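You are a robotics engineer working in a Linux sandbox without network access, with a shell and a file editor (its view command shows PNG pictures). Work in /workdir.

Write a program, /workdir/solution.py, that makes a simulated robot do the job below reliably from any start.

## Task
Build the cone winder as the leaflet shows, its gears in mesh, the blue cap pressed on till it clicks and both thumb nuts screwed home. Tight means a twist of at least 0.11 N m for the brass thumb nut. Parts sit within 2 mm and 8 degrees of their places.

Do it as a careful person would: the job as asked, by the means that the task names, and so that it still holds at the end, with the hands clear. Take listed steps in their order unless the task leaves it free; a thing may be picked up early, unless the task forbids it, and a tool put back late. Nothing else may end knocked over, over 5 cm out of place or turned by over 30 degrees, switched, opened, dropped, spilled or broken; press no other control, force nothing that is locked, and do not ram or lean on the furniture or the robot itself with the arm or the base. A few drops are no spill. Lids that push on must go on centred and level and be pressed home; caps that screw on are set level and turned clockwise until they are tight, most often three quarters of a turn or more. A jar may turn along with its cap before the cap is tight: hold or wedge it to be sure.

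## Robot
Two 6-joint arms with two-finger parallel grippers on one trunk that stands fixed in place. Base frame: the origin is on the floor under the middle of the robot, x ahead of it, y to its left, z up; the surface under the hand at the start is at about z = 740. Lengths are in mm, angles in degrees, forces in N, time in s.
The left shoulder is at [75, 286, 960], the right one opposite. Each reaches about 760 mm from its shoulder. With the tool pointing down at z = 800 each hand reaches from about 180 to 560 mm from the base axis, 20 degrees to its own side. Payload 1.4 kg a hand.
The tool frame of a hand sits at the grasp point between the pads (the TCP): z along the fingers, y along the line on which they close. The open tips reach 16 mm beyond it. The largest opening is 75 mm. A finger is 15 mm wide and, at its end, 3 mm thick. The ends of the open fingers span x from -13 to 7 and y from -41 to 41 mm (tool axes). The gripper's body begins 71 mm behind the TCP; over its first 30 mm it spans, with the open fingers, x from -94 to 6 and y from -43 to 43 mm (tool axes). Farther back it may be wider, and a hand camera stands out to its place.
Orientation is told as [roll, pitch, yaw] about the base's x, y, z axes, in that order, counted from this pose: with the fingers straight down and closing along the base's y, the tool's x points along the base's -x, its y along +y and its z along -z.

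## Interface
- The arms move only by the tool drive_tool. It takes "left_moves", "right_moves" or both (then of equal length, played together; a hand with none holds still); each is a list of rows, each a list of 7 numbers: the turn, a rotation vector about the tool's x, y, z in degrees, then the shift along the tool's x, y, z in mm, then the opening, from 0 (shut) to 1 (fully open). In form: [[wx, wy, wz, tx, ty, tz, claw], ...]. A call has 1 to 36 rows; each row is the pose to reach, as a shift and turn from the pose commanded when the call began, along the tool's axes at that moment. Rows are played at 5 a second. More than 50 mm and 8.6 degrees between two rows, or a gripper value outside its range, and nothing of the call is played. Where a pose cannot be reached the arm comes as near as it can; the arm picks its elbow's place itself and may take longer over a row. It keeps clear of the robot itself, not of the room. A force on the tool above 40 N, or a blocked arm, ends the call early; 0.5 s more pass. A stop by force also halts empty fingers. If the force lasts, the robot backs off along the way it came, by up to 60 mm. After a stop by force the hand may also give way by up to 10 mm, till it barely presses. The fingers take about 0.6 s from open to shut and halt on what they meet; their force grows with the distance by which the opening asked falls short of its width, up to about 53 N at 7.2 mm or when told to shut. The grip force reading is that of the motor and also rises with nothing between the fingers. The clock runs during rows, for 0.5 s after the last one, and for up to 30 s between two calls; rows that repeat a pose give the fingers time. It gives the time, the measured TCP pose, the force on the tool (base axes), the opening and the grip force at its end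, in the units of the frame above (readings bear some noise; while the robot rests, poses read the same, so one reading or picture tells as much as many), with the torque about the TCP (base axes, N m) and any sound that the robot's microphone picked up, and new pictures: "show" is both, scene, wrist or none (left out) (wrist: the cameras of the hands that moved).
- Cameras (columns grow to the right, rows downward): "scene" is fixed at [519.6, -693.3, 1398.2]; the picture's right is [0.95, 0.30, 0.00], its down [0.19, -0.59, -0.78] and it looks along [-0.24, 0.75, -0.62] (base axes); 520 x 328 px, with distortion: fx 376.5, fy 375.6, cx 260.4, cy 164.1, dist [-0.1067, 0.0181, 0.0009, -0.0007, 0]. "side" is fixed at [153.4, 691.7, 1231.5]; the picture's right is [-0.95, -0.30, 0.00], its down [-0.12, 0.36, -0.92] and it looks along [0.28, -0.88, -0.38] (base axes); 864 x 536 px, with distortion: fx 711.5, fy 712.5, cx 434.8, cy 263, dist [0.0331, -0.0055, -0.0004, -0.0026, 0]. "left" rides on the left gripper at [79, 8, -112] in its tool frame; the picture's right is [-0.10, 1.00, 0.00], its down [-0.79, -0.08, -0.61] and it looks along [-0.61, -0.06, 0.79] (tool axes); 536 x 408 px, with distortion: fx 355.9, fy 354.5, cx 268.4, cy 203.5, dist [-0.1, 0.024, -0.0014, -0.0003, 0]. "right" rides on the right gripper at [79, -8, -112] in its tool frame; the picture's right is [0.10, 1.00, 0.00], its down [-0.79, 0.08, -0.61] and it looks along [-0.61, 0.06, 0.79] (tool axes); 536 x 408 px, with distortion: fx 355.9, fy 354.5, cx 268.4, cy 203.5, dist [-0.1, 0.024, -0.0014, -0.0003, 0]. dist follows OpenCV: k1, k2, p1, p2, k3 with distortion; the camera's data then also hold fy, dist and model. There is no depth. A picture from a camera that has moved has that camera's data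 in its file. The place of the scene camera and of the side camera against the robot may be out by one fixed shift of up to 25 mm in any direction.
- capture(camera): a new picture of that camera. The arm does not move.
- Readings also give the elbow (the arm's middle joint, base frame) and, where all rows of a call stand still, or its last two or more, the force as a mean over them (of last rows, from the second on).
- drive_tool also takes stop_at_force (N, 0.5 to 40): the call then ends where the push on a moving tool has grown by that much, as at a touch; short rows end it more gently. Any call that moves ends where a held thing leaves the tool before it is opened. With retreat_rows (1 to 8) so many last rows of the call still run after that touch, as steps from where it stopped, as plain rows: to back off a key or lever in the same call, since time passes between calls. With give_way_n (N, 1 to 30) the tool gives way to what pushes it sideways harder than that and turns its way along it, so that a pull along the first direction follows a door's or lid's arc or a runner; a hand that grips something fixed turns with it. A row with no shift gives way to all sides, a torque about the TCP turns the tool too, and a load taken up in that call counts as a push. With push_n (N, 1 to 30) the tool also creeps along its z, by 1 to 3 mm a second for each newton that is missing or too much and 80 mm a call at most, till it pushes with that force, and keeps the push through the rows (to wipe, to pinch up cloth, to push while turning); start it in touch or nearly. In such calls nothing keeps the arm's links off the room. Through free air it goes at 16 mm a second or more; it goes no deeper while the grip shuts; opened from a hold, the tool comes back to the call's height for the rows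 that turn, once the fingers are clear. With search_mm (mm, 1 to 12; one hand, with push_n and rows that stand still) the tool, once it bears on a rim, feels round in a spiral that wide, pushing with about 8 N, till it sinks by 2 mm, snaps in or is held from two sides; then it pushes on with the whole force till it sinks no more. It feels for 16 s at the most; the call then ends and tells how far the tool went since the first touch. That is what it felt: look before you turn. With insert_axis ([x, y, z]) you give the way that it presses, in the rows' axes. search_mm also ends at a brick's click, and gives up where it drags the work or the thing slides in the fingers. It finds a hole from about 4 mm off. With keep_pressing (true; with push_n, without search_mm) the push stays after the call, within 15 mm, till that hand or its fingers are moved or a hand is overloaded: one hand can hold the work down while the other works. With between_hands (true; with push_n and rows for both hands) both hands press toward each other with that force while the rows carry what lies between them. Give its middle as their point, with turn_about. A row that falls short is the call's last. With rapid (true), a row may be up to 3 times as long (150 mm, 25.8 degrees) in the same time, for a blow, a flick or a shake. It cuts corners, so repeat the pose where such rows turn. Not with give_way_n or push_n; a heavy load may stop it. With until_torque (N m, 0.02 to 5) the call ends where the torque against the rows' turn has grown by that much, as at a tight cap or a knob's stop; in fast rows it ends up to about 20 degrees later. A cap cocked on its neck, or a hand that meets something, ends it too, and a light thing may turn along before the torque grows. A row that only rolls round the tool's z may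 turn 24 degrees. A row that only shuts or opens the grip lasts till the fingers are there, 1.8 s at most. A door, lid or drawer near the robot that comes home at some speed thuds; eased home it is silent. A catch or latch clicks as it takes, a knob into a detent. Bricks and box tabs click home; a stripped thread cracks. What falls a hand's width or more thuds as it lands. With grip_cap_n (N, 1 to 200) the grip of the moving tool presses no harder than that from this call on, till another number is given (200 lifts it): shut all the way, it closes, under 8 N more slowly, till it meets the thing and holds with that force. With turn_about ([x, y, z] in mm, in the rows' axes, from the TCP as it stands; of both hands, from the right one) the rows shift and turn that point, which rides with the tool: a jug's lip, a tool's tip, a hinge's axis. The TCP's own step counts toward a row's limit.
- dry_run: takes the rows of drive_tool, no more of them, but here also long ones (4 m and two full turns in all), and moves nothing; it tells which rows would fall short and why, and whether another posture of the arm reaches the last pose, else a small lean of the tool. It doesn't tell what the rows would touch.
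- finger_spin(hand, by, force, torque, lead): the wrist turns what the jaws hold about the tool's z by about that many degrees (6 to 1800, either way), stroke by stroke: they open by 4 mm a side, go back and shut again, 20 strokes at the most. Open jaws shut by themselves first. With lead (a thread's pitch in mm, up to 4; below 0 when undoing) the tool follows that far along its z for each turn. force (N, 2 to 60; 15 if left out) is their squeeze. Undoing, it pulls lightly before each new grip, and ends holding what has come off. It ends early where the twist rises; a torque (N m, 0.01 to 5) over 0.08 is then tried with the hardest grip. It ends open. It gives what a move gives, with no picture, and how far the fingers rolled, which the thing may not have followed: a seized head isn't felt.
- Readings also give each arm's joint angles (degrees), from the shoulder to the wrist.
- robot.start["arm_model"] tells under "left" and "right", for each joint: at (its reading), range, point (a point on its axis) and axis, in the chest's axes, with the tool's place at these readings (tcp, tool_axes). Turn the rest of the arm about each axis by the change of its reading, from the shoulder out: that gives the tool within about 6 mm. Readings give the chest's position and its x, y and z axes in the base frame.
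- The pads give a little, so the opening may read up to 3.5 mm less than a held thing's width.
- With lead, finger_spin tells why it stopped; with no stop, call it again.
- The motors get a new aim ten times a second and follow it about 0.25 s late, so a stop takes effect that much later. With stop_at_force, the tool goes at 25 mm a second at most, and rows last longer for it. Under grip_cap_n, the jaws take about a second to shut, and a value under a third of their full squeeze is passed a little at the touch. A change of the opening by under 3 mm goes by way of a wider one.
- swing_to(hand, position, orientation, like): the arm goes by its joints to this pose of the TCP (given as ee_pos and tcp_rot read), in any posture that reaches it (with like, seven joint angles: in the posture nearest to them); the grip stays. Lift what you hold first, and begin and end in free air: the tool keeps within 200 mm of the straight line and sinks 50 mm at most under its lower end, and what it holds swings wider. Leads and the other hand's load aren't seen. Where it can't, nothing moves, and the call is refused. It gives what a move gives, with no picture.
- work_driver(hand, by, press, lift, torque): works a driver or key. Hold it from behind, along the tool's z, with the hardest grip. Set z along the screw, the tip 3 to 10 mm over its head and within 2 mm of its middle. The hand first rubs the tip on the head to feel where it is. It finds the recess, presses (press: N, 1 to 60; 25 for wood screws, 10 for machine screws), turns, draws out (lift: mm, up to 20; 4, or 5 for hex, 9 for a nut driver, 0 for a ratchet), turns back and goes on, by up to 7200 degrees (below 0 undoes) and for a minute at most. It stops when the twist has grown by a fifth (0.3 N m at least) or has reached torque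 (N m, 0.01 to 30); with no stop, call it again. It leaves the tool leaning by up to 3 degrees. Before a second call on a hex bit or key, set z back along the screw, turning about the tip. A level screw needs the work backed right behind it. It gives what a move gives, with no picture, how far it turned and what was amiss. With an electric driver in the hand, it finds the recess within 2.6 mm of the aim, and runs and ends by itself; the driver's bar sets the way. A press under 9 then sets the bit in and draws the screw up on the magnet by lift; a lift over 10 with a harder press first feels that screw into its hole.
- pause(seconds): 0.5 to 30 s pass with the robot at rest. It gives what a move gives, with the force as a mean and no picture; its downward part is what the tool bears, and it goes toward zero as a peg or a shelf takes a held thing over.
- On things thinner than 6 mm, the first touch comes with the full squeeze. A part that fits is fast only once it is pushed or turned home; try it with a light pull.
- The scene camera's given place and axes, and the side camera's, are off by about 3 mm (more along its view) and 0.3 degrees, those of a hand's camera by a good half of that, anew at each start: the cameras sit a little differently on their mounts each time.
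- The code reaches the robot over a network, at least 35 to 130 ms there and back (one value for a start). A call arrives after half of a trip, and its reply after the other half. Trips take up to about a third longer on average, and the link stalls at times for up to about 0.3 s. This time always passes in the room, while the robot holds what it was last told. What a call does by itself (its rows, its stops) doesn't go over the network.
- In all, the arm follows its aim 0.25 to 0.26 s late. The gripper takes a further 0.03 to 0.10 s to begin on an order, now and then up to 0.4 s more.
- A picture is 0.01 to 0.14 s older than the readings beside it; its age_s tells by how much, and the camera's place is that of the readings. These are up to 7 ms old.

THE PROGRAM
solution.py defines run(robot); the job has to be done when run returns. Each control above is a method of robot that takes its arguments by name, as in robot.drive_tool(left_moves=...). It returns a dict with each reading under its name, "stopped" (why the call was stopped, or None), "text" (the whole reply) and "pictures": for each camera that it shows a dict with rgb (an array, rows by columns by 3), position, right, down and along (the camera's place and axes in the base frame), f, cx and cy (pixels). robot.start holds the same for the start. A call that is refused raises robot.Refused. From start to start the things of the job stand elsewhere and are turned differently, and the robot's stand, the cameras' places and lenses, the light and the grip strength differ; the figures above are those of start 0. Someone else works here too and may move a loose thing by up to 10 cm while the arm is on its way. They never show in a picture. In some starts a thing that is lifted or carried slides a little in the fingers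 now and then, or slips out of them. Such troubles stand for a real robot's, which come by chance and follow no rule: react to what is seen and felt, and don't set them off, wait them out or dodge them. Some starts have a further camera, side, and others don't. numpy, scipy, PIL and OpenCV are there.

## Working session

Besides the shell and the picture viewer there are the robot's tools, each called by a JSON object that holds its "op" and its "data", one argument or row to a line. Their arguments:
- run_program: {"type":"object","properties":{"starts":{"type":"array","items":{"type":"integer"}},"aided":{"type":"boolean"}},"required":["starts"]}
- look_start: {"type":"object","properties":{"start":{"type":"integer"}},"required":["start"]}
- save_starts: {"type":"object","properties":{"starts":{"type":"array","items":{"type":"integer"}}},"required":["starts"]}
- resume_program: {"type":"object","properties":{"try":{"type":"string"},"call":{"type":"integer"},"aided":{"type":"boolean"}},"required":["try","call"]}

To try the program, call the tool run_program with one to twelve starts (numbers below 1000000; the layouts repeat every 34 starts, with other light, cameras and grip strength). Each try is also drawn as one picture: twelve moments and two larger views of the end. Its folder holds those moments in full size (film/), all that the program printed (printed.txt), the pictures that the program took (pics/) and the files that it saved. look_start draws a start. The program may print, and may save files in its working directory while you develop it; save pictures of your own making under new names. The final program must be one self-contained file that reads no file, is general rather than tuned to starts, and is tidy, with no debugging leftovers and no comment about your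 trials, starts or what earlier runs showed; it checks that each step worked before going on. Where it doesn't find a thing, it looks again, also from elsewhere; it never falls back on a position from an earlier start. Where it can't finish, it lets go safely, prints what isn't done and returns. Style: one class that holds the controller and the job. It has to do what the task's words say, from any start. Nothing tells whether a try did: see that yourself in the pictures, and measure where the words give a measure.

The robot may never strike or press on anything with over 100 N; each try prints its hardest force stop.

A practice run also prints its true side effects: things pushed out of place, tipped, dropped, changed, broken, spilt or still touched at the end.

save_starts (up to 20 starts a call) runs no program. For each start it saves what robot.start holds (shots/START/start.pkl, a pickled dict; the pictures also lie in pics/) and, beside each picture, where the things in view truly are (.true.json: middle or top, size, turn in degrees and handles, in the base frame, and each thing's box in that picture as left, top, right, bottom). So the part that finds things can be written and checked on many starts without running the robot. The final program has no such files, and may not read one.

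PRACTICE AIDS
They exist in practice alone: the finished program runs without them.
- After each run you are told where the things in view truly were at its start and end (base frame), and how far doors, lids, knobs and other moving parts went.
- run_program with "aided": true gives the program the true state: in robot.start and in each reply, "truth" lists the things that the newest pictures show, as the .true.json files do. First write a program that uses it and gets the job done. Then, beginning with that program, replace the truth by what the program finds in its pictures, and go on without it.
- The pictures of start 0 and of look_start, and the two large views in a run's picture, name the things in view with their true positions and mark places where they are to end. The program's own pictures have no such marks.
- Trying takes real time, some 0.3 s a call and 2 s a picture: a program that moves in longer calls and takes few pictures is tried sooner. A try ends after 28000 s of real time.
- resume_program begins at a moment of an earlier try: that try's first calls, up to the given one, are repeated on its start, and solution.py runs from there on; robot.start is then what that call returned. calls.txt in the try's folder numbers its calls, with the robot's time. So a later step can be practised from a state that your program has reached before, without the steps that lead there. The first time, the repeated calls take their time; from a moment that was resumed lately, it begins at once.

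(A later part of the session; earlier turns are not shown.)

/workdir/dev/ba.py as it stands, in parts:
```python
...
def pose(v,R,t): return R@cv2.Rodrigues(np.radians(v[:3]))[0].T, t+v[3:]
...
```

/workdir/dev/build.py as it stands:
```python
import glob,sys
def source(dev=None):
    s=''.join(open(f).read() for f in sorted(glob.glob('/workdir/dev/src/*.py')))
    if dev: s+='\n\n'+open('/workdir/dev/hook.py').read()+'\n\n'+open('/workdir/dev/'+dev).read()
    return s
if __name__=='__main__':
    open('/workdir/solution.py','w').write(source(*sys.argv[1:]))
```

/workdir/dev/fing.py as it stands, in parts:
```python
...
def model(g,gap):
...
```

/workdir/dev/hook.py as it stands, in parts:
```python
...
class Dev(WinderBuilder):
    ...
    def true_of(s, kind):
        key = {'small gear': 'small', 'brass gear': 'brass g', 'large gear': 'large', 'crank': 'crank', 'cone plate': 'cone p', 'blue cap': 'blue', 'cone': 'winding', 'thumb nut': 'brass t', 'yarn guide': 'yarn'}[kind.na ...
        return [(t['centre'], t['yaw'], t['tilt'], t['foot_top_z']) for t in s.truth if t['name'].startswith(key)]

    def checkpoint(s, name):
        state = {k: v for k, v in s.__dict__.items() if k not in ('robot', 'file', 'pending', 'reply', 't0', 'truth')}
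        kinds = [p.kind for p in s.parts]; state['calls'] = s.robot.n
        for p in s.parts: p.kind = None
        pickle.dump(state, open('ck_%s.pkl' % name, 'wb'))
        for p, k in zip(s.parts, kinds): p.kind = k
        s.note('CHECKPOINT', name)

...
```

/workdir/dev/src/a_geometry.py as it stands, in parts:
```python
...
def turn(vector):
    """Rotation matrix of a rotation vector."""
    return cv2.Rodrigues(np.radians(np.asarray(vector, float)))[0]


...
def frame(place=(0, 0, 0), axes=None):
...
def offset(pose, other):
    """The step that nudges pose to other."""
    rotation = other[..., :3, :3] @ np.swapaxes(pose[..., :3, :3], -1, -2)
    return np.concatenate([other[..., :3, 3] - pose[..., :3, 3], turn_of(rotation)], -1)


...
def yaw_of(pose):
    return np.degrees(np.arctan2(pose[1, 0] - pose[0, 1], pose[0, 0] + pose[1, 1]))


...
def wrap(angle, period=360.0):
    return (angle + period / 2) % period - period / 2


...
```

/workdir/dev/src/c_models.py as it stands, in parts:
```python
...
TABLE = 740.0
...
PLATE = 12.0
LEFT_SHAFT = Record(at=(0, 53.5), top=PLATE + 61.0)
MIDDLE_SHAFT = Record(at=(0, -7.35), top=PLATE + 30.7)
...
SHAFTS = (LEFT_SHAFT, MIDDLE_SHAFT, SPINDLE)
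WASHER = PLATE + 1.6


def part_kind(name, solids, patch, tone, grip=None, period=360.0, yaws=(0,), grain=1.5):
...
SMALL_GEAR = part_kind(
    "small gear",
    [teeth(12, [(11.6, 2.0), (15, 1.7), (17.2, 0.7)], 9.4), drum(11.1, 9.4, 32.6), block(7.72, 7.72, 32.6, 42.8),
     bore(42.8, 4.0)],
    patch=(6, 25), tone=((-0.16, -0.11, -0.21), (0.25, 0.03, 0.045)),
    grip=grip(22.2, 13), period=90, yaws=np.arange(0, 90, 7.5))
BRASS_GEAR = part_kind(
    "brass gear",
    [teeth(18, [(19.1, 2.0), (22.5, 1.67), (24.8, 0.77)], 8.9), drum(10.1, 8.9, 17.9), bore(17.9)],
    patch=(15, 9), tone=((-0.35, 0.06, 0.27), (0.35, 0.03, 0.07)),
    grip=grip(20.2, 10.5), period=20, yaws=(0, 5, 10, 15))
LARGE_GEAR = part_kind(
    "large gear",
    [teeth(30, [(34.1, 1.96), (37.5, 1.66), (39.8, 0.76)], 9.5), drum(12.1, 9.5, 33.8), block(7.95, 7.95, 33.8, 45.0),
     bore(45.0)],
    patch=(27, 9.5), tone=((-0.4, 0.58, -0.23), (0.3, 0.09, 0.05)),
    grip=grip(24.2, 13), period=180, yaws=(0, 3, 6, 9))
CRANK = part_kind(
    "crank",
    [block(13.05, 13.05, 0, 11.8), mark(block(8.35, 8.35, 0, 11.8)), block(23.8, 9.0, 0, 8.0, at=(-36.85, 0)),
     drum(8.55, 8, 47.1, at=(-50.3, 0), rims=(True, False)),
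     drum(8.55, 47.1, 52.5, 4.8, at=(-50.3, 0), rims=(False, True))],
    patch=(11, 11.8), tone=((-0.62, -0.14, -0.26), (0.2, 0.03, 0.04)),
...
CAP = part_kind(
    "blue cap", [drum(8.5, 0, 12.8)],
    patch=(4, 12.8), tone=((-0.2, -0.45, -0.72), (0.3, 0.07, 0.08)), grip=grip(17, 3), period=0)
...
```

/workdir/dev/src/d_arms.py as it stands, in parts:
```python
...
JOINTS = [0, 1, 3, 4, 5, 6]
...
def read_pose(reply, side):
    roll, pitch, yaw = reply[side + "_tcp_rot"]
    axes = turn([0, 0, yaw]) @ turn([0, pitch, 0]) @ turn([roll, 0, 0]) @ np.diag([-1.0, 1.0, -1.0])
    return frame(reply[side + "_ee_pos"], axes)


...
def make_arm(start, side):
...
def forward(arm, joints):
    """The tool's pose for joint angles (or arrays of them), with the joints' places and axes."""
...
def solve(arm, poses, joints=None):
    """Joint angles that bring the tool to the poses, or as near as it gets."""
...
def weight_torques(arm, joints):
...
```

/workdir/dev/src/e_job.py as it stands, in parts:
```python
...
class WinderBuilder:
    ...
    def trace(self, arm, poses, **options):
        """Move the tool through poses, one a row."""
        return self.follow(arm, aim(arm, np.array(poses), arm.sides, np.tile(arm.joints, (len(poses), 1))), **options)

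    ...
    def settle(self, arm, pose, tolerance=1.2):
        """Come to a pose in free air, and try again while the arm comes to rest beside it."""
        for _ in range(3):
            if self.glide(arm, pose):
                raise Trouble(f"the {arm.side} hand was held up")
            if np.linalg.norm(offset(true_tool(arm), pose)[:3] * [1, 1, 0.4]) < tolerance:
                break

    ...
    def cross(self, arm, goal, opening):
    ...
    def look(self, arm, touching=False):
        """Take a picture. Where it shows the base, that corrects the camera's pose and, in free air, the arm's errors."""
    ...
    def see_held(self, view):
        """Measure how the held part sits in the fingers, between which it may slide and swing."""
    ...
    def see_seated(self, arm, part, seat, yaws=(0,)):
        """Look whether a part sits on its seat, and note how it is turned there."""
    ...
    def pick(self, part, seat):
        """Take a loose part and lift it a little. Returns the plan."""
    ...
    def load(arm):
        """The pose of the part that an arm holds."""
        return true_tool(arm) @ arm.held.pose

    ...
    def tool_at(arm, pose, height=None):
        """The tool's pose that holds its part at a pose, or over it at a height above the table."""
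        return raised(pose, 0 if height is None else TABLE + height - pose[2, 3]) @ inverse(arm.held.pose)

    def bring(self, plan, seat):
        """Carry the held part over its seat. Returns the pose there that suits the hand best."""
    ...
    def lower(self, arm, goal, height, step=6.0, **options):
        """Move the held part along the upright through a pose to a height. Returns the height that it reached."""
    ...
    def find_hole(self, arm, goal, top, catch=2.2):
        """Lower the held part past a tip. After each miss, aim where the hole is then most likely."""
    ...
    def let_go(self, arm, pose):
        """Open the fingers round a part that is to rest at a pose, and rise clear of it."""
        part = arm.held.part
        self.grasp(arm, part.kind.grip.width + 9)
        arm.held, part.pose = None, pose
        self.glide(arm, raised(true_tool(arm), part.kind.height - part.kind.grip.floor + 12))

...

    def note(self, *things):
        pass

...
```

{"op": "run_program", "data": {
  "starts": [0,10],
  "aided": true
}}

```text
start 0: the program ran to its end; ended at 138 s after 78 calls; force stops 0; side effects: none; picture: runs/011_start0/film.png
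truly, at the start (base frame, mm): large gear wheel middle [471.0, 161.0, 763.0], turned -103.0 degrees; brass gear wheel middle [479.0, -189.0, 749.0], turned -75.0 degrees; small gear wheel middle [411.0, -185.0, 762.0], turned -79.0 degrees; crank handle middle [365.0, 159.0, 766.0], turned -115.0 degrees; cone plate middle [288.0, -140.0, 746.0], turned -59.0 degrees; winding cone middle [353.0, -243.0, 770.0], turned -81.0 degrees; yarn guide middle [451.0, -284.0, 787.0], turned -124.0 degrees; brass thumb nut middle [374.0, 85.0, 747.0], turned -90.0 degrees; brass thumb nut middle [275.0, 32.0, 747.0], turned -57.0 degrees; blue cap middle [246.0, 96.0, 747.0], turned -71.0 degrees; black peg middle [380.0, 265.0, 761.0], turned -90.0 degrees; black peg middle [420.0, 265.0, 761.0], turned -90.0 degrees; black peg middle [380.0, 305.0, 761.0], turned -90.0 degrees; black peg middle [460.0, 265.0, 761.0], turned -90.0 degrees; black peg middle [420.0, 305.0, 761.0], turned -90.0 degrees; black peg middle [380.0, 345.0, 761.0], turned -90.0 degrees
truly, at the end (base frame, mm): large gear wheel middle [465.0, 26.0, 779.0], turned -90.0 degrees; brass gear wheel middle [465.0, -35.0, 765.0], turned -14.0 degrees; small gear wheel middle [465.0, -72.0, 778.0], turned -79.0 degrees; crank handle middle [365.0, 159.0, 766.0], turned -115.0 degrees; cone plate middle [288.0, -140.0, 746.0], turned -59.0 degrees; winding cone middle [353.0, -243.0, 770.0], turned -81.0 degrees; yarn guide middle [451.0, -284.0, 787.0], turned -124.0 degrees; brass thumb nut middle [374.0, 85.0, 747.0], turned -90.0 degrees; brass thumb nut middle [275.0, 32.0, 747.0], turned -57.0 degrees; blue cap middle [246.0, 96.0, 747.0], turned -71.0 degrees; leaflet middle [705.0, -81.0,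 873.0], turned -86.0 degrees; black peg middle [460.0, 265.0, 761.0], turned -90.0 degrees; black peg middle [500.0, 265.0, 761.0], turned -90.0 degrees; black peg middle [420.0, 265.0, 761.0], turned -90.0 degrees; black peg middle [380.0, 265.0, 761.0], turned -90.0 degrees; red peg middle [540.0, 305.0, 761.0], turned -90.0 degrees

start 10: the program ran to its end; ended at 152 s after 83 calls; force stops 0; side effects: winder idler is still touched; picture: runs/011_start10/film.png
truly, at the start (base frame, mm): large gear wheel middle [549.0, 152.0, 763.0], turned -84.0 degrees; brass gear wheel middle [630.0, -225.0, 749.0], turned -63.0 degrees; small gear wheel middle [542.0, -171.0, 762.0], turned -88.0 degrees; crank handle middle [455.0, 149.0, 766.0], turned -92.0 degrees; cone plate middle [374.0, -20.0, 746.0], turned -114.0 degrees; winding cone middle [483.0, -261.0, 770.0], turned -79.0 degrees; yarn guide middle [551.0, -245.0, 787.0], turned -59.0 degrees; brass thumb nut middle [387.0, 86.0, 747.0], turned -102.0 degrees; brass thumb nut middle [451.0, 48.0, 747.0], turned -63.0 degrees; blue cap middle [373.0, 157.0, 747.0], turned -97.0 degrees; black peg middle [480.0, 345.0, 761.0], turned -90.0 degrees; black peg middle [480.0, 305.0, 761.0], turned -90.0 degrees; black peg middle [520.0, 345.0, 761.0], turned -90.0 degrees; black peg middle [480.0, 265.0, 761.0], turned -90.0 degrees; black peg middle [520.0, 305.0, 761.0], turned -90.0 degrees; black peg middle [560.0, 345.0, 761.0], turned -90.0 degrees
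truly, at the end (base frame, mm): large gear wheel middle [549.0, 152.0, 763.0], turned -84.0 degrees; brass gear wheel middle [565.0, -34.0, 772.0], turned -36.0 degrees; small gear wheel middle [565.0, -73.0, 778.0], turned -87.0 degrees; crank handle middle [455.0, 149.0, 766.0], turned -92.0 degrees; cone plate middle [374.0, -20.0, 746.0], turned -114.0 degrees; winding cone middle [483.0, -261.0, 770.0], turned -79.0 degrees; yarn guide middle [551.0, -245.0, 787.0], turned -59.0 degrees; brass thumb nut middle [387.0, 86.0, 747.0], turned -102.0 degrees; brass thumb nut middle [451.0, 48.0, 747.0], turned -63.0 degrees; blue cap middle [373.0, 157.0, 747.0], turned -97.0 degrees; leaflet middle [807.0, -106.0, 873.0], turned -86.0 degrees; black peg middle [480.0, 345.0, 761.0], turned -90.0 degrees; black peg middle [480.0, 305.0, 761.0], turned -90.0 degrees; black peg middle [560.0, 265.0, 761.0], turned -90.0 degrees; black peg middle [520.0, 265.0, 761.0], turned -90.0 degrees; black peg middle [600.0, 265.0, 761.0], turned -90.0 degrees
Traceback (most recent call last):
  File "solution.py", line 1325, in run
    experiment(w)
    ~~~~~~~~~~^^^
  File "solution.py", line 1335, in experiment
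    w.set_meshing_gear(BRASS_GEAR, MIDDLE_SHAFT, SMALL_GEAR, 20); w.checkpoint('brass')
    ~~~~~~~~~~~~~~~~~~^^^^^^^^^^^^^^^^^^^^^^^^^^^^^^^^^^^^^^^^^^
  File "solution.py", line 1225, in set_meshing_gear
    raise Trouble(f"the {kind.name} didn't mesh")
<run_path>.Trouble: the brass gear didn't mesh
```

```bash
cd /workdir/runs; for d in $(ls -d 0* | tail -2); do echo $d; ls -l --time-style=full-iso $d/log.txt $d/solution.py | cut -c30-; grep -v "  look" $d/log.txt | cut -c1-200; done
```

```text
011_start0
6 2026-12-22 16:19:39.548929471 +0000 011_start0/log.txt
2 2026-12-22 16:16:39.916226288 +0000 011_start0/solution.py
[15 49/69] CHECKPOINT survey
[15 49/70] plan small gear right 15.00 0.00 0.00 0.99
[17 52/74] located 0.60 [-1.1 -0.7  0.5 -0.  -0.1 -0.1] [([411.0, -185.0, 762.0], -79.0, 0, [740.0, 783.0])]
[21 57/78] at grip 0.56 [ 0.3  0.5  1.4  0.1 -0.3  0.2]
[24 59/82] held 21.30 0.54 96.01 [-0.1 -0.2 -0.5 -0.1  0.4  0.2] [ 401.3 -178.8  755.5   -0.1    0.9   10.5] [([409.0, -186.0, 778.0], -79.0, 1, [756.0, 800.0])]
[26 62/86] held 21.30 0.57 102.33 [ 0.  -0.1 -0.2 -0.1  0.2  0. ] [455.9 -64.8 887.7  -0.    0.7  10.8] [([463.0, -73.0, 909.0], -79.0, 0, [887.0, 931.0])]
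[27 64/88]   over [0. 0.] [-0.8  0.7  3.5 -0.2  0.3 -0.1]
[28 66/90]   lowered to 126.50 [-0.5 -0.6 -3.7 -0.4  0.   0.2] [1.7, 1.2, 0.0] 21.30
[30 70/95]   lowered to 47.60 [-0.2 -0.5  1.2 -0.2  0.1  0.1] [1.4, 0.5, -0.2] 21.90
[33 73/99] seated small gear 0.57 91.22 [-0.3  0.1  1.5 -0.1 -0.1  1.1] [([465.0, -72.0, 778.0], -78.0, 0, [756.0, 799.0])]
[33 73/99] CHECKPOINT small
[33 73/101] plan brass gear right 10.00 6.00 71.04 2.06
[35 78/106] located 0.68 [ 0.5 -0.5 -0.3  0.   0.1 -0. ] [([479.0, -189.0, 749.0], -75.0, 0, [740.0, 759.0])]
[39 82/110] at grip 0.55 [-0.4  0.  -0.2  0.   0.  -0. ]
[42 84/114] held 21.00 0.55 110.97 [ 0.4 -0.1  0.5 -0.1  0.2  0.1] [ 469.8 -182.3  754.8    0.1    1.2   15. ] [([476.0, -190.0, 764.0], -75.0, 1, [754.0, 774.0])]
[44 91/122] held 21.00 0.56 91.20 [ 0.  -0.1  0.1  0.2 -0.1  0. ] [459.1 -25.3 798.5  -0.3  -0.1  79.8] [([465.0, -33.0, 807.0], -10.0, 0, [798.0, 817.0])]
[47 94/126]   over [0. 0.] [-1.5  0.5  3.2  0.1  0.2 -0.2]
[48 96/127]   lowered to 35.70 [ 0.6 -1.  -0.2  0.  -0.1 -0.3] [0.3, 0.1, 0.6] 20.90
[49 97/129]   lowered to 26.60 [ 0.6 -1.4 -0.9 -0.  -0.1 -0.3] [-2.5, -1.9, -0.7] 20.90
[50 98/130]   lowered to 14.60 [ 0.7 -0.9  2.  -0.1 -0.2 -0.1] [0.9, 1.0, 2.8] 20.90
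[51 100/132]   lowered to 12.60 [ 1.2 -1.9  3.6 -0.1 -0.2 -0.2] [-3.0, -1.3, 4.5] 20.90
[54 102/135] seated brass gear 0.60 94.63 [ 0.2 -0.6  2.   0.1 -0.2 -0.2] [([465.0, -35.0, 765.0], -18.0, 0, [756.0, 775.0])]
[54 102/135] CHECKPOINT brass
[54 102/136] plan large gear left 15.00 0.00 -5.51 0.75
[57 111/143] located 0.67 [ 0.5 -0.4 -1.1  0.  -0.3 71.9] [([471.0, 161.0, 763.0], -103.0, 0, [740.0, 785.0])]
[57 111/145] plan large gear left 15.00 -12.00 0.58 0.88
[59 114/148] located 0.69 [ 0.1 -0.2 -0.6 -0.1  0.   0.1] [([471.0, 161.0, 763.0], -103.0, 0, [740.0, 785.0])]
[63 119/153] at grip 0.67 [-0.7  1.2 -0.5  0.1 -0.2 -0.1]
[66 122/157] held 25.60 0.66 252.00 [ 0.3 -0.2  0.6 -0.2 -0.  -0. ] [453.  173.4 742.4   2.6   1.4  77.4] [([460.0, 164.0, 767.0], -103.0, 3, [742.0, 791.0])]
[68 124/161] held 25.60 0.67 254.69 [-0.1  0.   0.   0.   0.2  0. ] [455.1  36.9 818.3   1.5   0.5  89.8] [([463.0, 27.0, 841.0], -90.0, 2, [817.0, 865.0])]
[71 128/165]   over [0. 0.] [-1.5  1.2  0.2  0.3  0.5  0. ]
[72 129/166]   lowered to 66.00 [-1.3  0.7 -1.2  0.1  0.2  0.1] [0.3, 0.6, -3.9] 25.60
[73 131/170]   lowered to 26.60 [-1.5  0.1  1.8  0.1  0.2  0.1] [-1.3, 1.2, -2.3] 25.60
[74 133/172]   lowered to 14.60 [-1.4 -0.2  1.3  0.   0.2  0.1] [-0.4, 0.2, -2.9] 25.60
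[75 134/174]   lowered to 12.60 [-1.5 -0.5  2.9  0.3  0.2  0.4] [-2.8, 0.5, 0.5] 25.60
[78 138/178] seated large gear 0.73 211.02 [-0.7  0.5  1.8  0.  -0.2  0.5] [([465.0, 26.0, 779.0], -90.0, 0, [756.0, 801.0])]
[78 138/178] CHECKPOINT large
011_start10
4 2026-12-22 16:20:04.822935355 +0000 011_start10/log.txt
2 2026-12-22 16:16:40.748528903 +0000 011_start10/solution.py
[18 61/82] CHECKPOINT survey
[18 61/83] plan small gear right 30.00 0.00 0.00 2.14
[21 69/90] located 0.67 [-0.4  0.3 -0.4 -0.  -0.  -0. ] [([542.0, -171.0, 762.0], -88.0, 0, [740.0, 783.0])]
[26 75/96] at grip 0.68 [-1.4  1.1  1.5  0.2 -0.  -0.1]
[29 78/100] held 21.90 0.61 112.99 [ 0.1  0.1  0.1  0.2  0.3 -0.5] [ 539.7 -168.6  751.2   -0.1    2.     1.1] [([535.0, -175.0, 773.0], -88.0, 2, [751.0, 795.0])]
[31 80/104] held 21.90 0.58 107.17 [ 0.1 -0.  -0.1 -0.1  0.1 -0.1] [449.4 -62.  885.4   0.6   0.    1.7] [([443.0, -69.0, 906.0], -88.0, 1, [884.0, 928.0])]
[33 82/108] held 21.90 0.59 108.54 [ 0.1 -0.  -0.   0.  -0.   0.1] [567.6 -64.6 884.8  -0.4   0.6   1.3] [([561.0, -71.0, 906.0], -88.0, 0, [884.0, 928.0])]
[34 83/109]   over [0. 0.] [-0.5  0.3  3.5 -0.1  0.1  0.3]
[35 85/110]   lowered to 126.50 [ 0.4  0.1 -4.  -0.1 -0.1  0.1] [1.1, 1.4, -0.5] 21.90
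[37 90/114]   lowered to 29.60 [-0.3  0.7  2.5  0.1 -0.  -0.1] [-0.9, 0.1, 0.9] 22.30
[40 92/119] seated small gear 0.63 121.49 [-0.6 -0.2  1.5 -0.1 -0.   0.3] [([565.0, -73.0, 778.0], -89.0, 0, [756.0, 799.0])]
[40 92/119] CHECKPOINT small
[40 92/120] plan brass gear right 40.00 -42.00 -9.36 9.24
[42 98/126] located 0.34 [ 1.  -1.3  0.1 -0.   0.1 -0.2] [([630.0, -225.0, 749.0], -63.0, 0, [740.0, 759.0])]
[47 103/131] at grip 0.38 [-0.5 -0.6  1.   0.3 -0.   0.2]
[50 106/135] held 19.80 0.38 81.04 [-0.6  0.1  0.1  0.5  0.9 -0.5] [ 630.4 -217.9  748.8    0.4    3.     6.4] [([624.0, -226.0, 758.0], -63.0, 2, [747.0, 768.0])]
[52 111/142] held 19.80 0.41 88.60 [ 0.   0.1 -0.  -0.1 -0.1  0.2] [449.7  -6.9 767.1  -0.1   0.7  40.8] [([443.0, -15.0, 774.0], -29.0, 1, [764.0, 784.0])]
[54 114/146] held 19.80 0.37 79.39 [-0.  -0.1  0.  -0.  -0.  -0.4] [570.8 -30.1 794.8   0.    0.3  39.1] [([564.0, -37.0, 803.0], -30.0, 1, [793.0, 813.0])]
[55 115/147]   over [0. 0.] [0.2 0.1 5.2 0.2 0.1 0.1]
[56 117/150]   lowered to 35.70 [ 4.8  2.1 11.   0.5 -1.5 -0.2] [0.4, -0.4, 3.5] 19.80
[57 118/151]   lowered to 50.70 [-0.2 -2.2 -3.5 -0.6 -0.  -0.3] [0.7, -0.9, -2.2] 19.80
[59 120/154]   over [0. 0.] [ 1.3 -0.8  4.5  0.  -0.2 -0.2]
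[60 122/156]   lowered to 35.70 [ 5.3  2.3 10.8  0.7 -1.4 -0. ] [0.8, 0.1, 3.7] 19.80
[61 123/157]   lowered to 50.70 [-2.  -1.3 -4.2 -0.2  0.5  0.1] [0.8, 1.5, -1.2] 19.80
[62 123/159] held 19.80 0.39 84.52 [ 0.1  0.1 -0.1  0.1  0.4  0.2] [570.3 -28.5 785.2   0.1   1.   39.3] [([564.0, -36.0, 794.0], -30.0, 1, [784.0, 804.0])]
[64 125/161]   over [0. 0.] [-1.1  0.2  1.2  0.2  0.4  0.1]
[65 126/163]   lowered to 35.70 [-1.   0.9  2.5 -0.  -0.3  0.2] [1.9, 1.1, -1.1] 19.80
[66 128/165]   lowered to 26.60 [-1.1  1.4  2.1 -0.1 -0.2  0.2] [0.2, -0.3, -1.8] 19.80
[67 129/167]   lowered to 14.60 [-0.5  0.1 11.  -0.3 -0.3  0.1] [-1.9, 0.7, 4.0] 19.80
[68 130/168]   lowered to 26.60 [ 0.  -0.6 -3.6 -0.8 -0.2 -0. ] [3.6, 2.5, -3.0] 19.80
[69 132/171]   lowered to 14.60 [-0.1 -0.4  6.9 -0.8 -0.4  0.1] [-0.1, 1.2, 1.3] 19.80
[70 133/173]   lowered to 26.60 [-1.3  0.5  0.4 -0.3  0.4  0.7] [-1.7, -2.4, -1.9] 19.80
[71 135/176]   lowered to 14.60 [-0.7  0.8 10.1 -0.5 -0.5  0.3] [-1.0, -1.0, 3.1] 19.80
[72 136/178]   lowered to 26.60 [-0.2 -0.7 -4.6 -1.  -0.4 -0. ] [3.0, 3.5, -2.2] 19.80
[73 138/181]   lowered to 14.60 [ 0.1 -0.6  6.  -0.8 -0.6  0.2] [0.9, 1.2, 1.8] 19.80
[74 139/182]   lowered to 26.60 [-0.2 -1.1  1.3 -0.5  0.2  0.4] [4.1, 1.6, -2.0] 19.80
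[75 141/185]   lowered to 14.60 [-0.5  0.5  9.2 -0.6 -0.4  0.5] [-1.6, -0.2, 2.5] 19.80
[76 142/187]   lowered to 26.60 [-0.4 -0.4 -4.2 -0.9 -0.1  0.1] [4.4, 3.1, -2.8] 19.80
[77 143/189]   lowered to 14.60 [ 0.2 -0.4  6.4 -0.7 -0.4  0.2] [-0.3, 1.5, -0.1] 19.80
[78 144/192]   lowered to 26.60 [-0.8 -0.2 -1.6 -0.6  0.2  0.9] [-3.8, -4.2, -2.5] 19.80
[79 146/194]   lowered to 14.60 [-0.1  0.4  6.8 -0.8 -0.3  0.6] [-0.6, 0.5, 1.4] 19.80
[80 147/196]   lowered to 26.60 [-0.4 -0.9 -1.7 -0.9 -0.3 -0.2] [5.6, 2.5, -2.0] 19.80
[81 149/198]   lowered to 14.60 [ 0.2 -0.6  8.  -0.7 -0.6  0.1] [-0.8, 0.5, 2.2] 19.80
[82 150/200]   lowered to 26.60 [-0.8  0.1  2.3 -0.1  0.3  0.3] [-1.1, -0.8, -1.2] 19.80
[83 152/203]   lowered to 14.60 [ 0.2 -0.3  8.7 -0.7 -0.7  0.2] [-0.8, -0.2, 0.8] 19.80
[83 152/203] Traceback (most recent call last):
  File "solution.py", line 1325, in run
    experiment(w)
    ~~~~~~~~~~^^^
  File "solution.py", line 1335, in experiment
    w.set_meshing_gear(BRASS_GEAR, MIDDLE_SHAFT, SMALL_GEAR, 20); w.checkpoint('brass')
    ~~~~~~~~~~~~~~~~~~^^^^^^^^^^^^^^^^^^^^^^^^^^^^^^^^^^^^^^^^^^
  File "solution.py", line 1225, in set_meshing_gear
    raise Trouble(f"the {kind.name} didn't mesh")
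<run_path>.Trouble: the brass gear didn't mesh
```

```bash
cd /workdir/runs/011_start10; ls film v0*; python -c "
import cv2,numpy as np,glob
fs=sorted(glob.glob('v0*.jpg'))[-6:]
ims=[cv2.resize(cv2.imread(f),None,fx=.6,fy=.6,interpolation=cv2.INTER_AREA) for f in fs]
cv2.imwrite('/workdir/view/t.png',np.vstack([np.hstack(ims[:3]),np.hstack(ims[3:])]))"
```

```text
v001.jpg
v002.jpg
v003.jpg
v004.jpg
v005.jpg
v006.jpg
v007.jpg
v008.jpg
v009.jpg
v010.jpg
v011.jpg
v012.jpg
v013.jpg
v014.jpg
v015.jpg
v016.jpg
v017.jpg
v018.jpg
v019.jpg

film:
00_0s.png
01_15s.png
02_22s.png
03_61s.png
04_75s.png
05_82s.png
06_98s.png
07_105s.png
08_118s.png
09_132s.png
10_139s.png
11_152s.png
```

View /workdir/view/t.png

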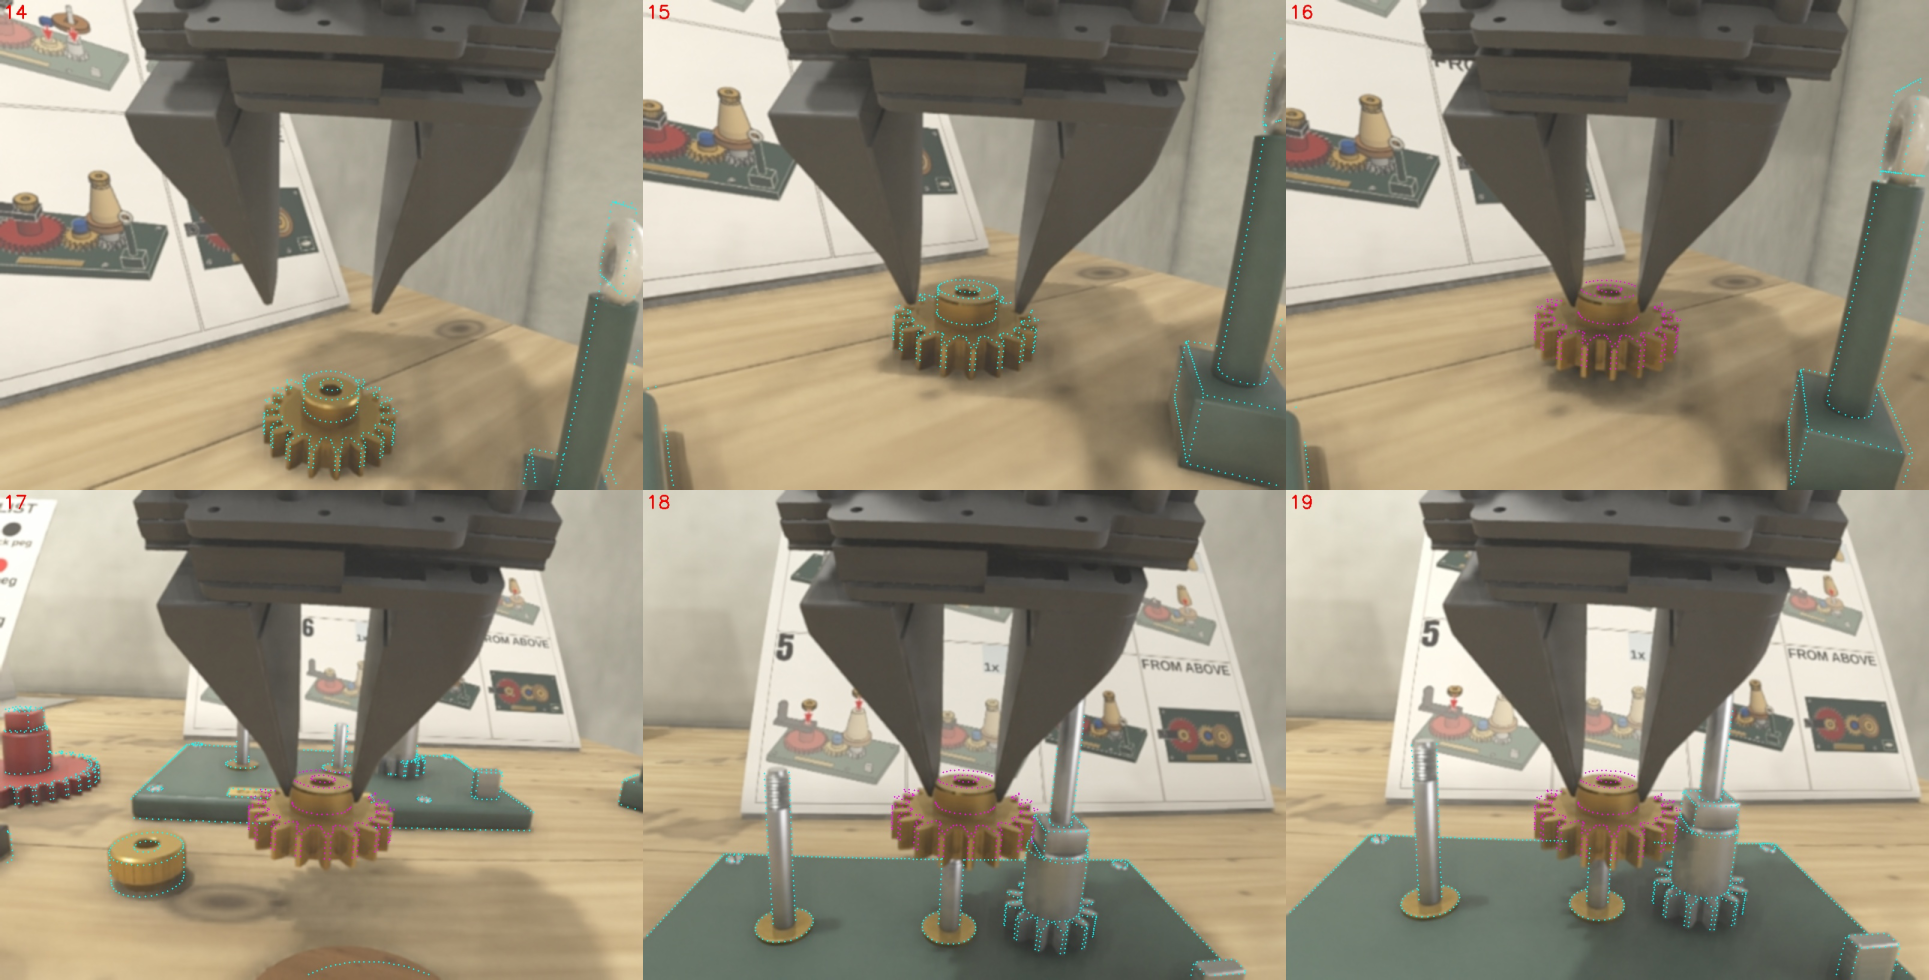

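View /workdir/runs/011_start10/film.png

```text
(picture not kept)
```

```bash
cd /workdir/dev; cat > stiff.py <<'E'
from lib import *
import sys
for run in sys.argv[1:]:
  start,log=pickle.load(open('/workdir/runs/%s/log.pkl'%run,'rb'))
  for side in ('right','left'):
    arm=make_arm(start,side); cmd=read_pose(start,side); L=[];T=[];S=[];G=[]; q0=arm.joints
    for n,(name,kw,r) in enumerate(log):
        if name!='drive_tool' or side+'_moves' not in kw: continue
        row=kw[side+'_moves'][-1]; cmd=cmd@frame(row[3:6],turn(row[:3]))
        q=solve(arm,read_pose(r,side),np.array(r[side+'_joint angles'])[JOINTS]); c=solve(arm,cmd,q)
        if r['stopped']: cmd=read_pose(r,side); continue
        tool,pts,ax=forward(arm,q); F=np.array(r[side+'_force']); M=np.array(r[side+'_moment'])
        T.append(-(ax*(np.cross((tool[:3,3]-pts)/1000,F)+M)).sum(1)); L.append(c-q); S.append(q-q0); q0=q; G.append(weight_torques(arm,q))
    L,T,S,G=map(np.array,(L,T,S,G))
    if len(L)<8: continue
    print(run,side,len(L))
    for j in range(6):
        A=np.c_[L[:,j],np.ones(len(L))]; k=np.linalg.lstsq(A,T[:,j],rcond=None)[0]
        up,dn=S[:,j]>1,S[:,j]<-1
        print('  j',j,'k %.2f Nm/deg off %.2f corr %.2f'%(*k,np.corrcoef(L[:,j],T[:,j])[0,1]),'lag up %.2f±%.2f down %.2f±%.2f'%(L[up,j].mean(),L[up,j].std(),L[dn,j].mean(),L[dn,j].std()),'tq up %.2f±%.2f down %.2f±%.2f'%(T[up,j].mean(),T[up,j].std(),T[dn,j].mean(),T[dn,j].std()))
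E
python stiff.py 011_start0 011_start10 006_start0 2>/dev/null
```

```text
011_start0 right 35
  j 0 k 0.45 Nm/deg off -0.02 corr 0.35 lag up 0.16±0.10 down -0.37±0.21 tq up 0.19±0.30 down 0.00±0.23
  j 1 k 0.48 Nm/deg off -0.06 corr 0.39 lag up 0.54±0.19 down -0.98±0.30 tq up -0.08±0.69 down -0.43±0.69
  j 2 k 1.39 Nm/deg off -0.30 corr 0.75 lag up 0.42±0.33 down -0.25±0.66 tq up 0.37±0.59 down -1.08±0.76
  j 3 k -0.34 Nm/deg off -0.21 corr -0.21 lag up 0.05±0.38 down -0.48±0.33 tq up -0.27±0.66 down -0.14±0.48
  j 4 k -0.01 Nm/deg off 0.03 corr -0.02 lag up 0.35±0.14 down -0.29±0.23 tq up -0.00±0.10 down -0.09±0.14
  j 5 k 0.06 Nm/deg off -0.01 corr 0.33 lag up 0.37±0.16 down -0.37±0.11 tq up 0.05±0.07 down -0.01±0.04
011_start0 left 21
  j 0 k 0.25 Nm/deg off -0.02 corr 0.31 lag up 0.41±0.35 down -0.36±0.14 tq up 0.06±0.10 down -0.10±0.12
  j 1 k 0.77 Nm/deg off -0.31 corr 0.69 lag up 0.14±0.48 down -0.71±0.25 tq up -0.79±0.90 down 0.01±0.53
  j 2 k 1.31 Nm/deg off -0.38 corr 0.80 lag up 0.16±0.43 down -0.77±0.15 tq up 0.13±0.92 down -1.61±0.36
  j 3 k 0.00 Nm/deg off -0.22 corr 0.00 lag up 0.06±0.33 down -0.56±0.29 tq up -0.39±0.38 down -0.20±0.68
  j 4 k -0.13 Nm/deg off -0.02 corr -0.46 lag up 0.28±0.09 down -0.32±0.00 tq up -0.02±0.04 down 0.02±0.00
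  j 5 k 0.05 Nm/deg off 0.02 corr 0.34 lag up 0.41±0.13 down -0.41±0.32 tq up 0.04±0.06 down -0.04±0.01
011_start10 right 58
  j 0 k 0.33 Nm/deg off -0.04 corr 0.18 lag up 0.21±0.13 down -0.17±0.08 tq up 0.12±0.41 down -0.14±0.35
  j 1 k 0.55 Nm/deg off -0.10 corr 0.61 lag up 0.38±0.57 down -1.11±0.66 tq up -0.39±0.80 down -0.44±0.47
  j 2 k 1.33 Nm/deg off -0.08 corr 0.73 lag up 0.27±0.24 down -0.40±0.53 tq up 0.56±0.45 down -0.85±0.99
  j 3 k -0.10 Nm/deg off -0.13 corr -0.11 lag up -0.31±0.56 down -0.77±0.67 tq up -0.16±0.76 down 0.04±0.51
  j 4 k -0.02 Nm/deg off 0.01 corr -0.06 lag up 0.62±0.38 down -0.32±0.27 tq up -0.02±0.11 down 0.04±0.13
  j 5 k 0.11 Nm/deg off 0.02 corr 0.42 lag up 0.48±0.30 down -0.19±0.14 tq up 0.05±0.10 down -0.04±0.09
006_start0 right 80
  j 0 k 0.30 Nm/deg off 0.03 corr 0.19 lag up 0.20±0.14 down -0.32±0.11 tq up 0.13±0.21 down 0.07±0.36
  j 1 k 0.86 Nm/deg off -0.13 corr 0.70 lag up 0.56±0.21 down -0.73±0.39 tq up -0.37±0.64 down -0.46±0.59
  j 2 k 1.06 Nm/deg off -0.20 corr 0.76 lag up 0.34±0.29 down -0.76±0.49 tq up 0.28±0.43 down -1.09±0.68
  j 3 k -0.24 Nm/deg off -0.21 corr -0.25 lag up -0.13±0.37 down -0.68±0.37 tq up -0.43±0.40 down 0.04±0.42
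  j 4 k -0.01 Nm/deg off -0.02 corr -0.05 lag up 0.48±0.17 down 0.38±0.38 tq up -0.00±0.14 down -0.12±0.00
  j 5 k 0.04 Nm/deg off 0.02 corr 0.18 lag up 0.27±0.12 down -0.13±0.20 tq up 0.03±0.03 down 0.05±0.04
```

```bash
cd /workdir/dev; python - <<'E'
s=open('src/c_models.py').read()
s=s.replace("WASHER = PLATE + 1.6\n","WASHER = PLATE + 1.6\nGEAR_SEAT = PLATE + 3.8\n")
open('src/c_models.py','w').write(s)
s=open('src/e_job.py').read()
s=s.replace("WASHER","GEAR_SEAT")
s=s.replace('''    def note(self, *things):''','''    def set_on_square(self, kind, gear, shaft, yaw):
        """Set a part with a square hole on a gear's square, turned as near to a yaw as the square allows."""
        part, under = self.part(kind), self.part(gear)
        square = gear.model.solids[2]
        seat = self.seat(shaft.at, GEAR_SEAT + square.low, shaft.top, yaw + wrap(yaw_of(under.pose) - yaw, 90), kind.period)
        plan = self.pick(part, seat)
        arm, goal = plan.arm, self.bring(plan, seat)
        self.settle(arm, self.tool_at(arm, goal, seat.top + 5), 2.0)
        self.lower(arm, goal, GEAR_SEAT + square.high + 6)
        self.see_held(self.look(arm))
        self.checkpoint("over" + kind.name[:3])
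        self.find_hole(arm, goal, GEAR_SEAT + square.high, 1.5)
        self.lower(arm, goal, GEAR_SEAT + square.low - 3)
        self.let_go(arm, goal)
        self.see_seated(arm, part, goal)

    def note(self, *things):''')
open('src/e_job.py','w').write(s)
E
cat > x6.py <<'E'
RESUME = ('011_start0', 'large')
def experiment(w):
    for k in (SMALL_GEAR, BRASS_GEAR, LARGE_GEAR): w.part(k).pose[2, 3] = TABLE + GEAR_SEAT
    w.set_on_square(CRANK, LARGE_GEAR, LEFT_SHAFT, -90); w.checkpoint('crank')
    part = w.part(CAP); seat = w.seat(MIDDLE_SHAFT.at, GEAR_SEAT + 18, MIDDLE_SHAFT.top)
    plan = w.pick(part, seat); arm = plan.arm; goal = w.bring(plan, seat); w.checkpoint('overcap')
    w.settle(arm, w.tool_at(arm, goal, seat.top + 4), 1)
    for h in (36, 30, 24, 18, 12, 6, 0, -6, -12):
        w.lower(arm, goal, h) if h > 30 else w.trace(arm, [w.tool_at(arm, goal, h + 3), w.tool_at(arm, goal, h), w.tool_at(arm, goal, h)], touching=True)
        w.note('press', h, offset(goal, w.load(arm)), w.reply[arm.side + '_force'], w.reply[arm.side + '_moment'], 'lag', solve(arm, arm.command, arm.joints) - arm.joints, arm.gap)
        w.look(arm, True); w.note(w.true_of(CAP))
E
python build.py x6.py
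```

```text
(no output)
```

{"op": "resume_program", "data": {
  "try": "011_start0",
  "call": 78,
  "aided": true
}}

```text
start 0: the program ran to its end; ended at 254 s after 82 calls; force stops 0; side effects: winder cap is still touched; picture: runs/012_start0/film.png
truly, at the start (base frame, mm): large gear wheel middle [471.0, 161.0, 763.0], turned -103.0 degrees; brass gear wheel middle [479.0, -189.0, 749.0], turned -75.0 degrees; small gear wheel middle [411.0, -185.0, 762.0], turned -79.0 degrees; crank handle middle [365.0, 159.0, 766.0], turned -115.0 degrees; cone plate middle [288.0, -140.0, 746.0], turned -59.0 degrees; winding cone middle [353.0, -243.0, 770.0], turned -81.0 degrees; yarn guide middle [451.0, -284.0, 787.0], turned -124.0 degrees; brass thumb nut middle [374.0, 85.0, 747.0], turned -90.0 degrees; brass thumb nut middle [275.0, 32.0, 747.0], turned -57.0 degrees; blue cap middle [246.0, 96.0, 747.0], turned -71.0 degrees; black peg middle [380.0, 265.0, 761.0], turned -90.0 degrees; black peg middle [420.0, 265.0, 761.0], turned -90.0 degrees; black peg middle [380.0, 305.0, 761.0], turned -90.0 degrees; black peg middle [460.0, 265.0, 761.0], turned -90.0 degrees; black peg middle [420.0, 305.0, 761.0], turned -90.0 degrees; black peg middle [380.0, 345.0, 761.0], turned -90.0 degrees
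truly, at the end (base frame, mm): large gear wheel middle [465.0, 26.0, 779.0], turned -90.0 degrees; brass gear wheel middle [465.0, -35.0, 765.0], turned -14.0 degrees; small gear wheel middle [465.0, -72.0, 778.0], turned -79.0 degrees; crank handle middle [465.0, 52.0, 815.0], turned -90.0 degrees; cone plate middle [288.0, -140.0, 746.0], turned -59.0 degrees; winding cone middle [353.0, -243.0, 770.0], turned -81.0 degrees; yarn guide middle [451.0, -284.0, 787.0], turned -124.0 degrees; brass thumb nut middle [374.0, 85.0, 747.0], turned -90.0 degrees; brass thumb nut middle [275.0, 32.0, 747.0], turned -57.0 degrees; blue cap middle [465.0, -35.0, 782.0], turned -103.0 degrees; black peg middle [380.0, 345.0, 761.0], turned -90.0 degrees; leaflet middle [705.0, -81.0, 873.0], turned -86.0 degrees; black peg middle [380.0, 305.0, 761.0], turned -90.0 degrees; black peg middle [420.0, 345.0, 761.0], turned -90.0 degrees; black peg middle [380.0, 265.0, 761.0], turned -90.0 degrees; black peg middle [420.0, 305.0, 761.0], turned -90.0 degrees
```

```bash
cat > /workdir/dev/last.sh <<'E'
cd /workdir/runs; n=$(ls -d 0* | tail -1 | cut -c1-3); for d in ${n}_*; do echo == $d; grep -v "  look" $d/log.txt | cut -c1-${1:-210}; done
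E
chmod +x /workdir/dev/last.sh; /workdir/dev/last.sh
```

```text
== 012_start0
[78 138/1] plan crank left 10.00 0.00 25.38 0.38
[95 178/54] plan crank left 5.00 12.00 -0.51 0.49
[98 186/61] located 0.58 [ 0.6  3.4  1.3  0.1  0.1 -0.1] [([324.0, 187.0, 766.0], -77.0, 0, [740.0, 793.0])]
[104 193/68] at grip 0.53 [-1.5 -0.1 -1.4 -0.1  0.1 -0.1]
[107 196/73] held 16.50 0.56 121.87 [-0.9  0.1 -1.2  0.4 -0.2 -0. ] [320.9 173.  760.5   0.6  -0.  -77.2] [([324.0, 186.0, 786.0], -77.0, 0, [759.0, 812.0])]
[109 199/79] held 16.50 0.53 116.01 [-0.4 -0.   0.4 -0.2 -0.2 -0.5] [460.6  36.1 830.4   0.4  -0.6 -89.3] [([469.0, 50.0, 855.0], -89.0, 0, [828.0, 881.0])]
[112 203/83]   lowered to 66.80 [ 1.4 -0.5  1.4 -0.1 -0.  -0. ] [1.0, 0.2, 0.4] 16.50
[113 203/84] held 16.50 0.49 107.95 [ 0.1 -0.1  0.2 -0.2  0.1  0.3] [460.5  34.1 808.5  -0.2  -0.2 -89.3] [([469.0, 48.0, 833.0], -89.0, 1, [806.0, 859.0])]
[113 203/84] CHECKPOINT overcra
[115 205/87]   over [0. 0.] [ 0.5 -0.5  3.7 -0.1  0.1 -0.2]
[116 207/89]   lowered to 53.80 [ 0.8 -0.9  9.2 -0.4 -0.4 -0.3] [-0.2, 0.4, 4.5] 16.50
[117 208/90]   lowered to 68.80 [-0.6 -0.5  2.  -0.2  0.  -0.4] [-3.1, 2.0, -0.8] 16.50
[119 210/93]   over [-0.5  0.5] [ 0.1 -0.7  2.7 -0.3 -0.1 -0.1]
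[120 211/96]   lowered to 53.80 [ 0.5 -1.5  9.2 -0.5 -0.7 -0. ] [1.2, -0.7, 5.4] 16.50
[121 212/97]   lowered to 68.80 [-3.2  0.   2.3 -0.1  0.2 -0.1] [-1.5, 0.8, 0.0] 16.50
[122 212/98] held 16.50 0.49 109.30 [ 0.1 -0.1  0.3 -0.2 -0.   0.2] [456.   35.3 811.7  -0.4  -0.  -89.3] [([464.0, 49.0, 836.0], -89.0, 1, [809.0, 863.0])]
[124 214/100]   over [-0.5  1. ] [-1.6  1.9  3.8  0.2  0.1  0. ]
[125 216/102]   lowered to 53.80 [-1.5  1.7 -0.1  0.2  0.2 -0.1] [-2.1, -0.2, 0.5] 16.50
[126 217/104]   lowered to 46.60 [-2.1  1.8  5.7  0.2  0.2 -0.2] [2.7, -1.2, 3.8] 16.50
[129 221/108] seated crank 0.34 69.43 [ 0.   0.6 -0.1 -0.   0.   0.6] [([465.0, 52.0, 815.0], -90.0, 6, [785.0, 846.0])]
[129 221/108] CHECKPOINT crank
[129 221/110] plan blue cap right 10.00 78.00 48.00 6.69
[132 230/118] located 0.39 [ 0.5  4.1  0.4  0.   0.  -0. ] [([246.0, 96.0, 747.0], -71.0, 0, [740.0, 753.0])]
[136 234/123] at grip 0.34 [ 2.   0.  -0.4 -0.  -0.3 -0. ]
[139 236/127] held 16.50 0.62 18.14 [-0.  -0.2  0.4 -0.2  0.  -0. ] [235.6 107.8 757.4  -0.4  -0.3  -0. ] [([244.0, 96.0, 763.0], -71.0, 0, [756.0, 770.0])]
[141 240/133] held 16.50 0.73 22.32 [-0.3 -0.2  0.2 -0.2  0.3  0. ] [459.4 -25.4 800.4  -0.3  -0.2 -30.2] [([465.0, -34.0, 810.0], -102.0, 1, [803.0, 817.0])]
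[141 240/133] CHECKPOINT overcap
[143 243/136]   lowered to 36 [ 1.2  0.4  2.9  0.1 -0.1  0.1] [0.4, 0.3, 2.0] 16.50
[143 243/136] press 36 [ 1.2  0.4  5.1  0.1 -0.1  0.1] [0.4, 0.3, 2.0] [-0.06, 0.02, -0.01] lag [-0.1  0.7  1.3 -1.  -0.3 -0.2] 16.50
[144 243/138] [([465.0, -34.0, 789.0], -101.0, 1, [782.0, 795.0])]
[145 244/139] press 30 [ 1.1  0.4 -0.4  0.1 -0.1  0.1] [-1.1, 0.0, 3.7] [-0.07, 0.04, -0.02] lag [-0.1  0.6  1.5 -1.3 -0.3 -0.1] 16.50
[146 244/140] [([465.0, -34.0, 783.0], -101.0, 1, [777.0, 790.0])]
[147 245/142] press 24 [ 1.3  0.4 -0.6  0.1 -0.   0.1] [1.0, 0.7, 6.0] [-0.11, 0.06, -0.04] lag [-0.1  1.1  2.1 -2.3 -0.3 -0.1] 16.50
[148 245/143] [([465.0, -34.0, 783.0], -101.0, 1, [776.0, 790.0])]
[149 247/145]   ROBOT ['heard: snap']
[149 247/145] press 18 [ 1.5  0.4 -1.9  0.2 -0.2  0.1] [2.1, 0.9, 8.9] [-0.11, 0.11, 0.0] lag [-0.1  1.7  2.  -2.6 -0.2 -0.2] 16.50
[150 247/146] [([465.0, -35.0, 782.0], -102.0, 1, [775.0, 789.0])]
[151 248/148] press 12 [ 1.6  0.6 -2.2  0.2 -0.2  0.1] [2.0, 1.1, 9.8] [-0.14, 0.06, 0.03] lag [-0.1  2.2  2.4 -3.5 -0.2 -0.2] 16.50
[152 248/149] [([465.0, -35.0, 782.0], -102.0, 1, [775.0, 789.0])]
[153 250/151] press 6 [ 1.2  0.8 -2.6  0.3 -0.3  0.1] [0.5, 1.9, 13.7] [-0.11, -0.01, 0.0] lag [-0.1  2.8  2.5 -4.1 -0.1 -0.2] 16.50
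[154 250/152] [([465.0, -35.0, 782.0], -103.0, 1, [775.0, 789.0])]
[155 251/154] press 0 [ 1.3  1.  -3.   0.3 -0.3  0.1] [1.0, -0.1, 13.5] [-0.05, 0.0, -0.02] lag [-0.1  3.4  2.8 -5.  -0.  -0.2] 16.50
[156 251/155] [([465.0, -35.0, 782.0], -103.0, 1, [775.0, 789.0])]
[157 252/157] press -6 [ 1.3  1.2 -3.5  0.3 -0.4  0.1] [-0.6, -0.7, 16.3] [-0.05, 0.04, 0.03] lag [-0.1  4.1  2.8 -5.6  0.1 -0.2] 16.50
[158 252/158] [([465.0, -35.0, 782.0], -103.0, 0, [776.0, 789.0])]
[159 254/160] press -12 [ 1.4  1.  -3.8  0.4 -0.4  0.1] [-0.4, 0.5, 17.8] [-0.06, 0.09, 0.04] lag [-0.1  4.6  3.1 -6.4  0.2 -0.2] 16.50
[160 254/161] [([465.0, -35.0, 782.0], -103.0, 0, [776.0, 789.0])]
```

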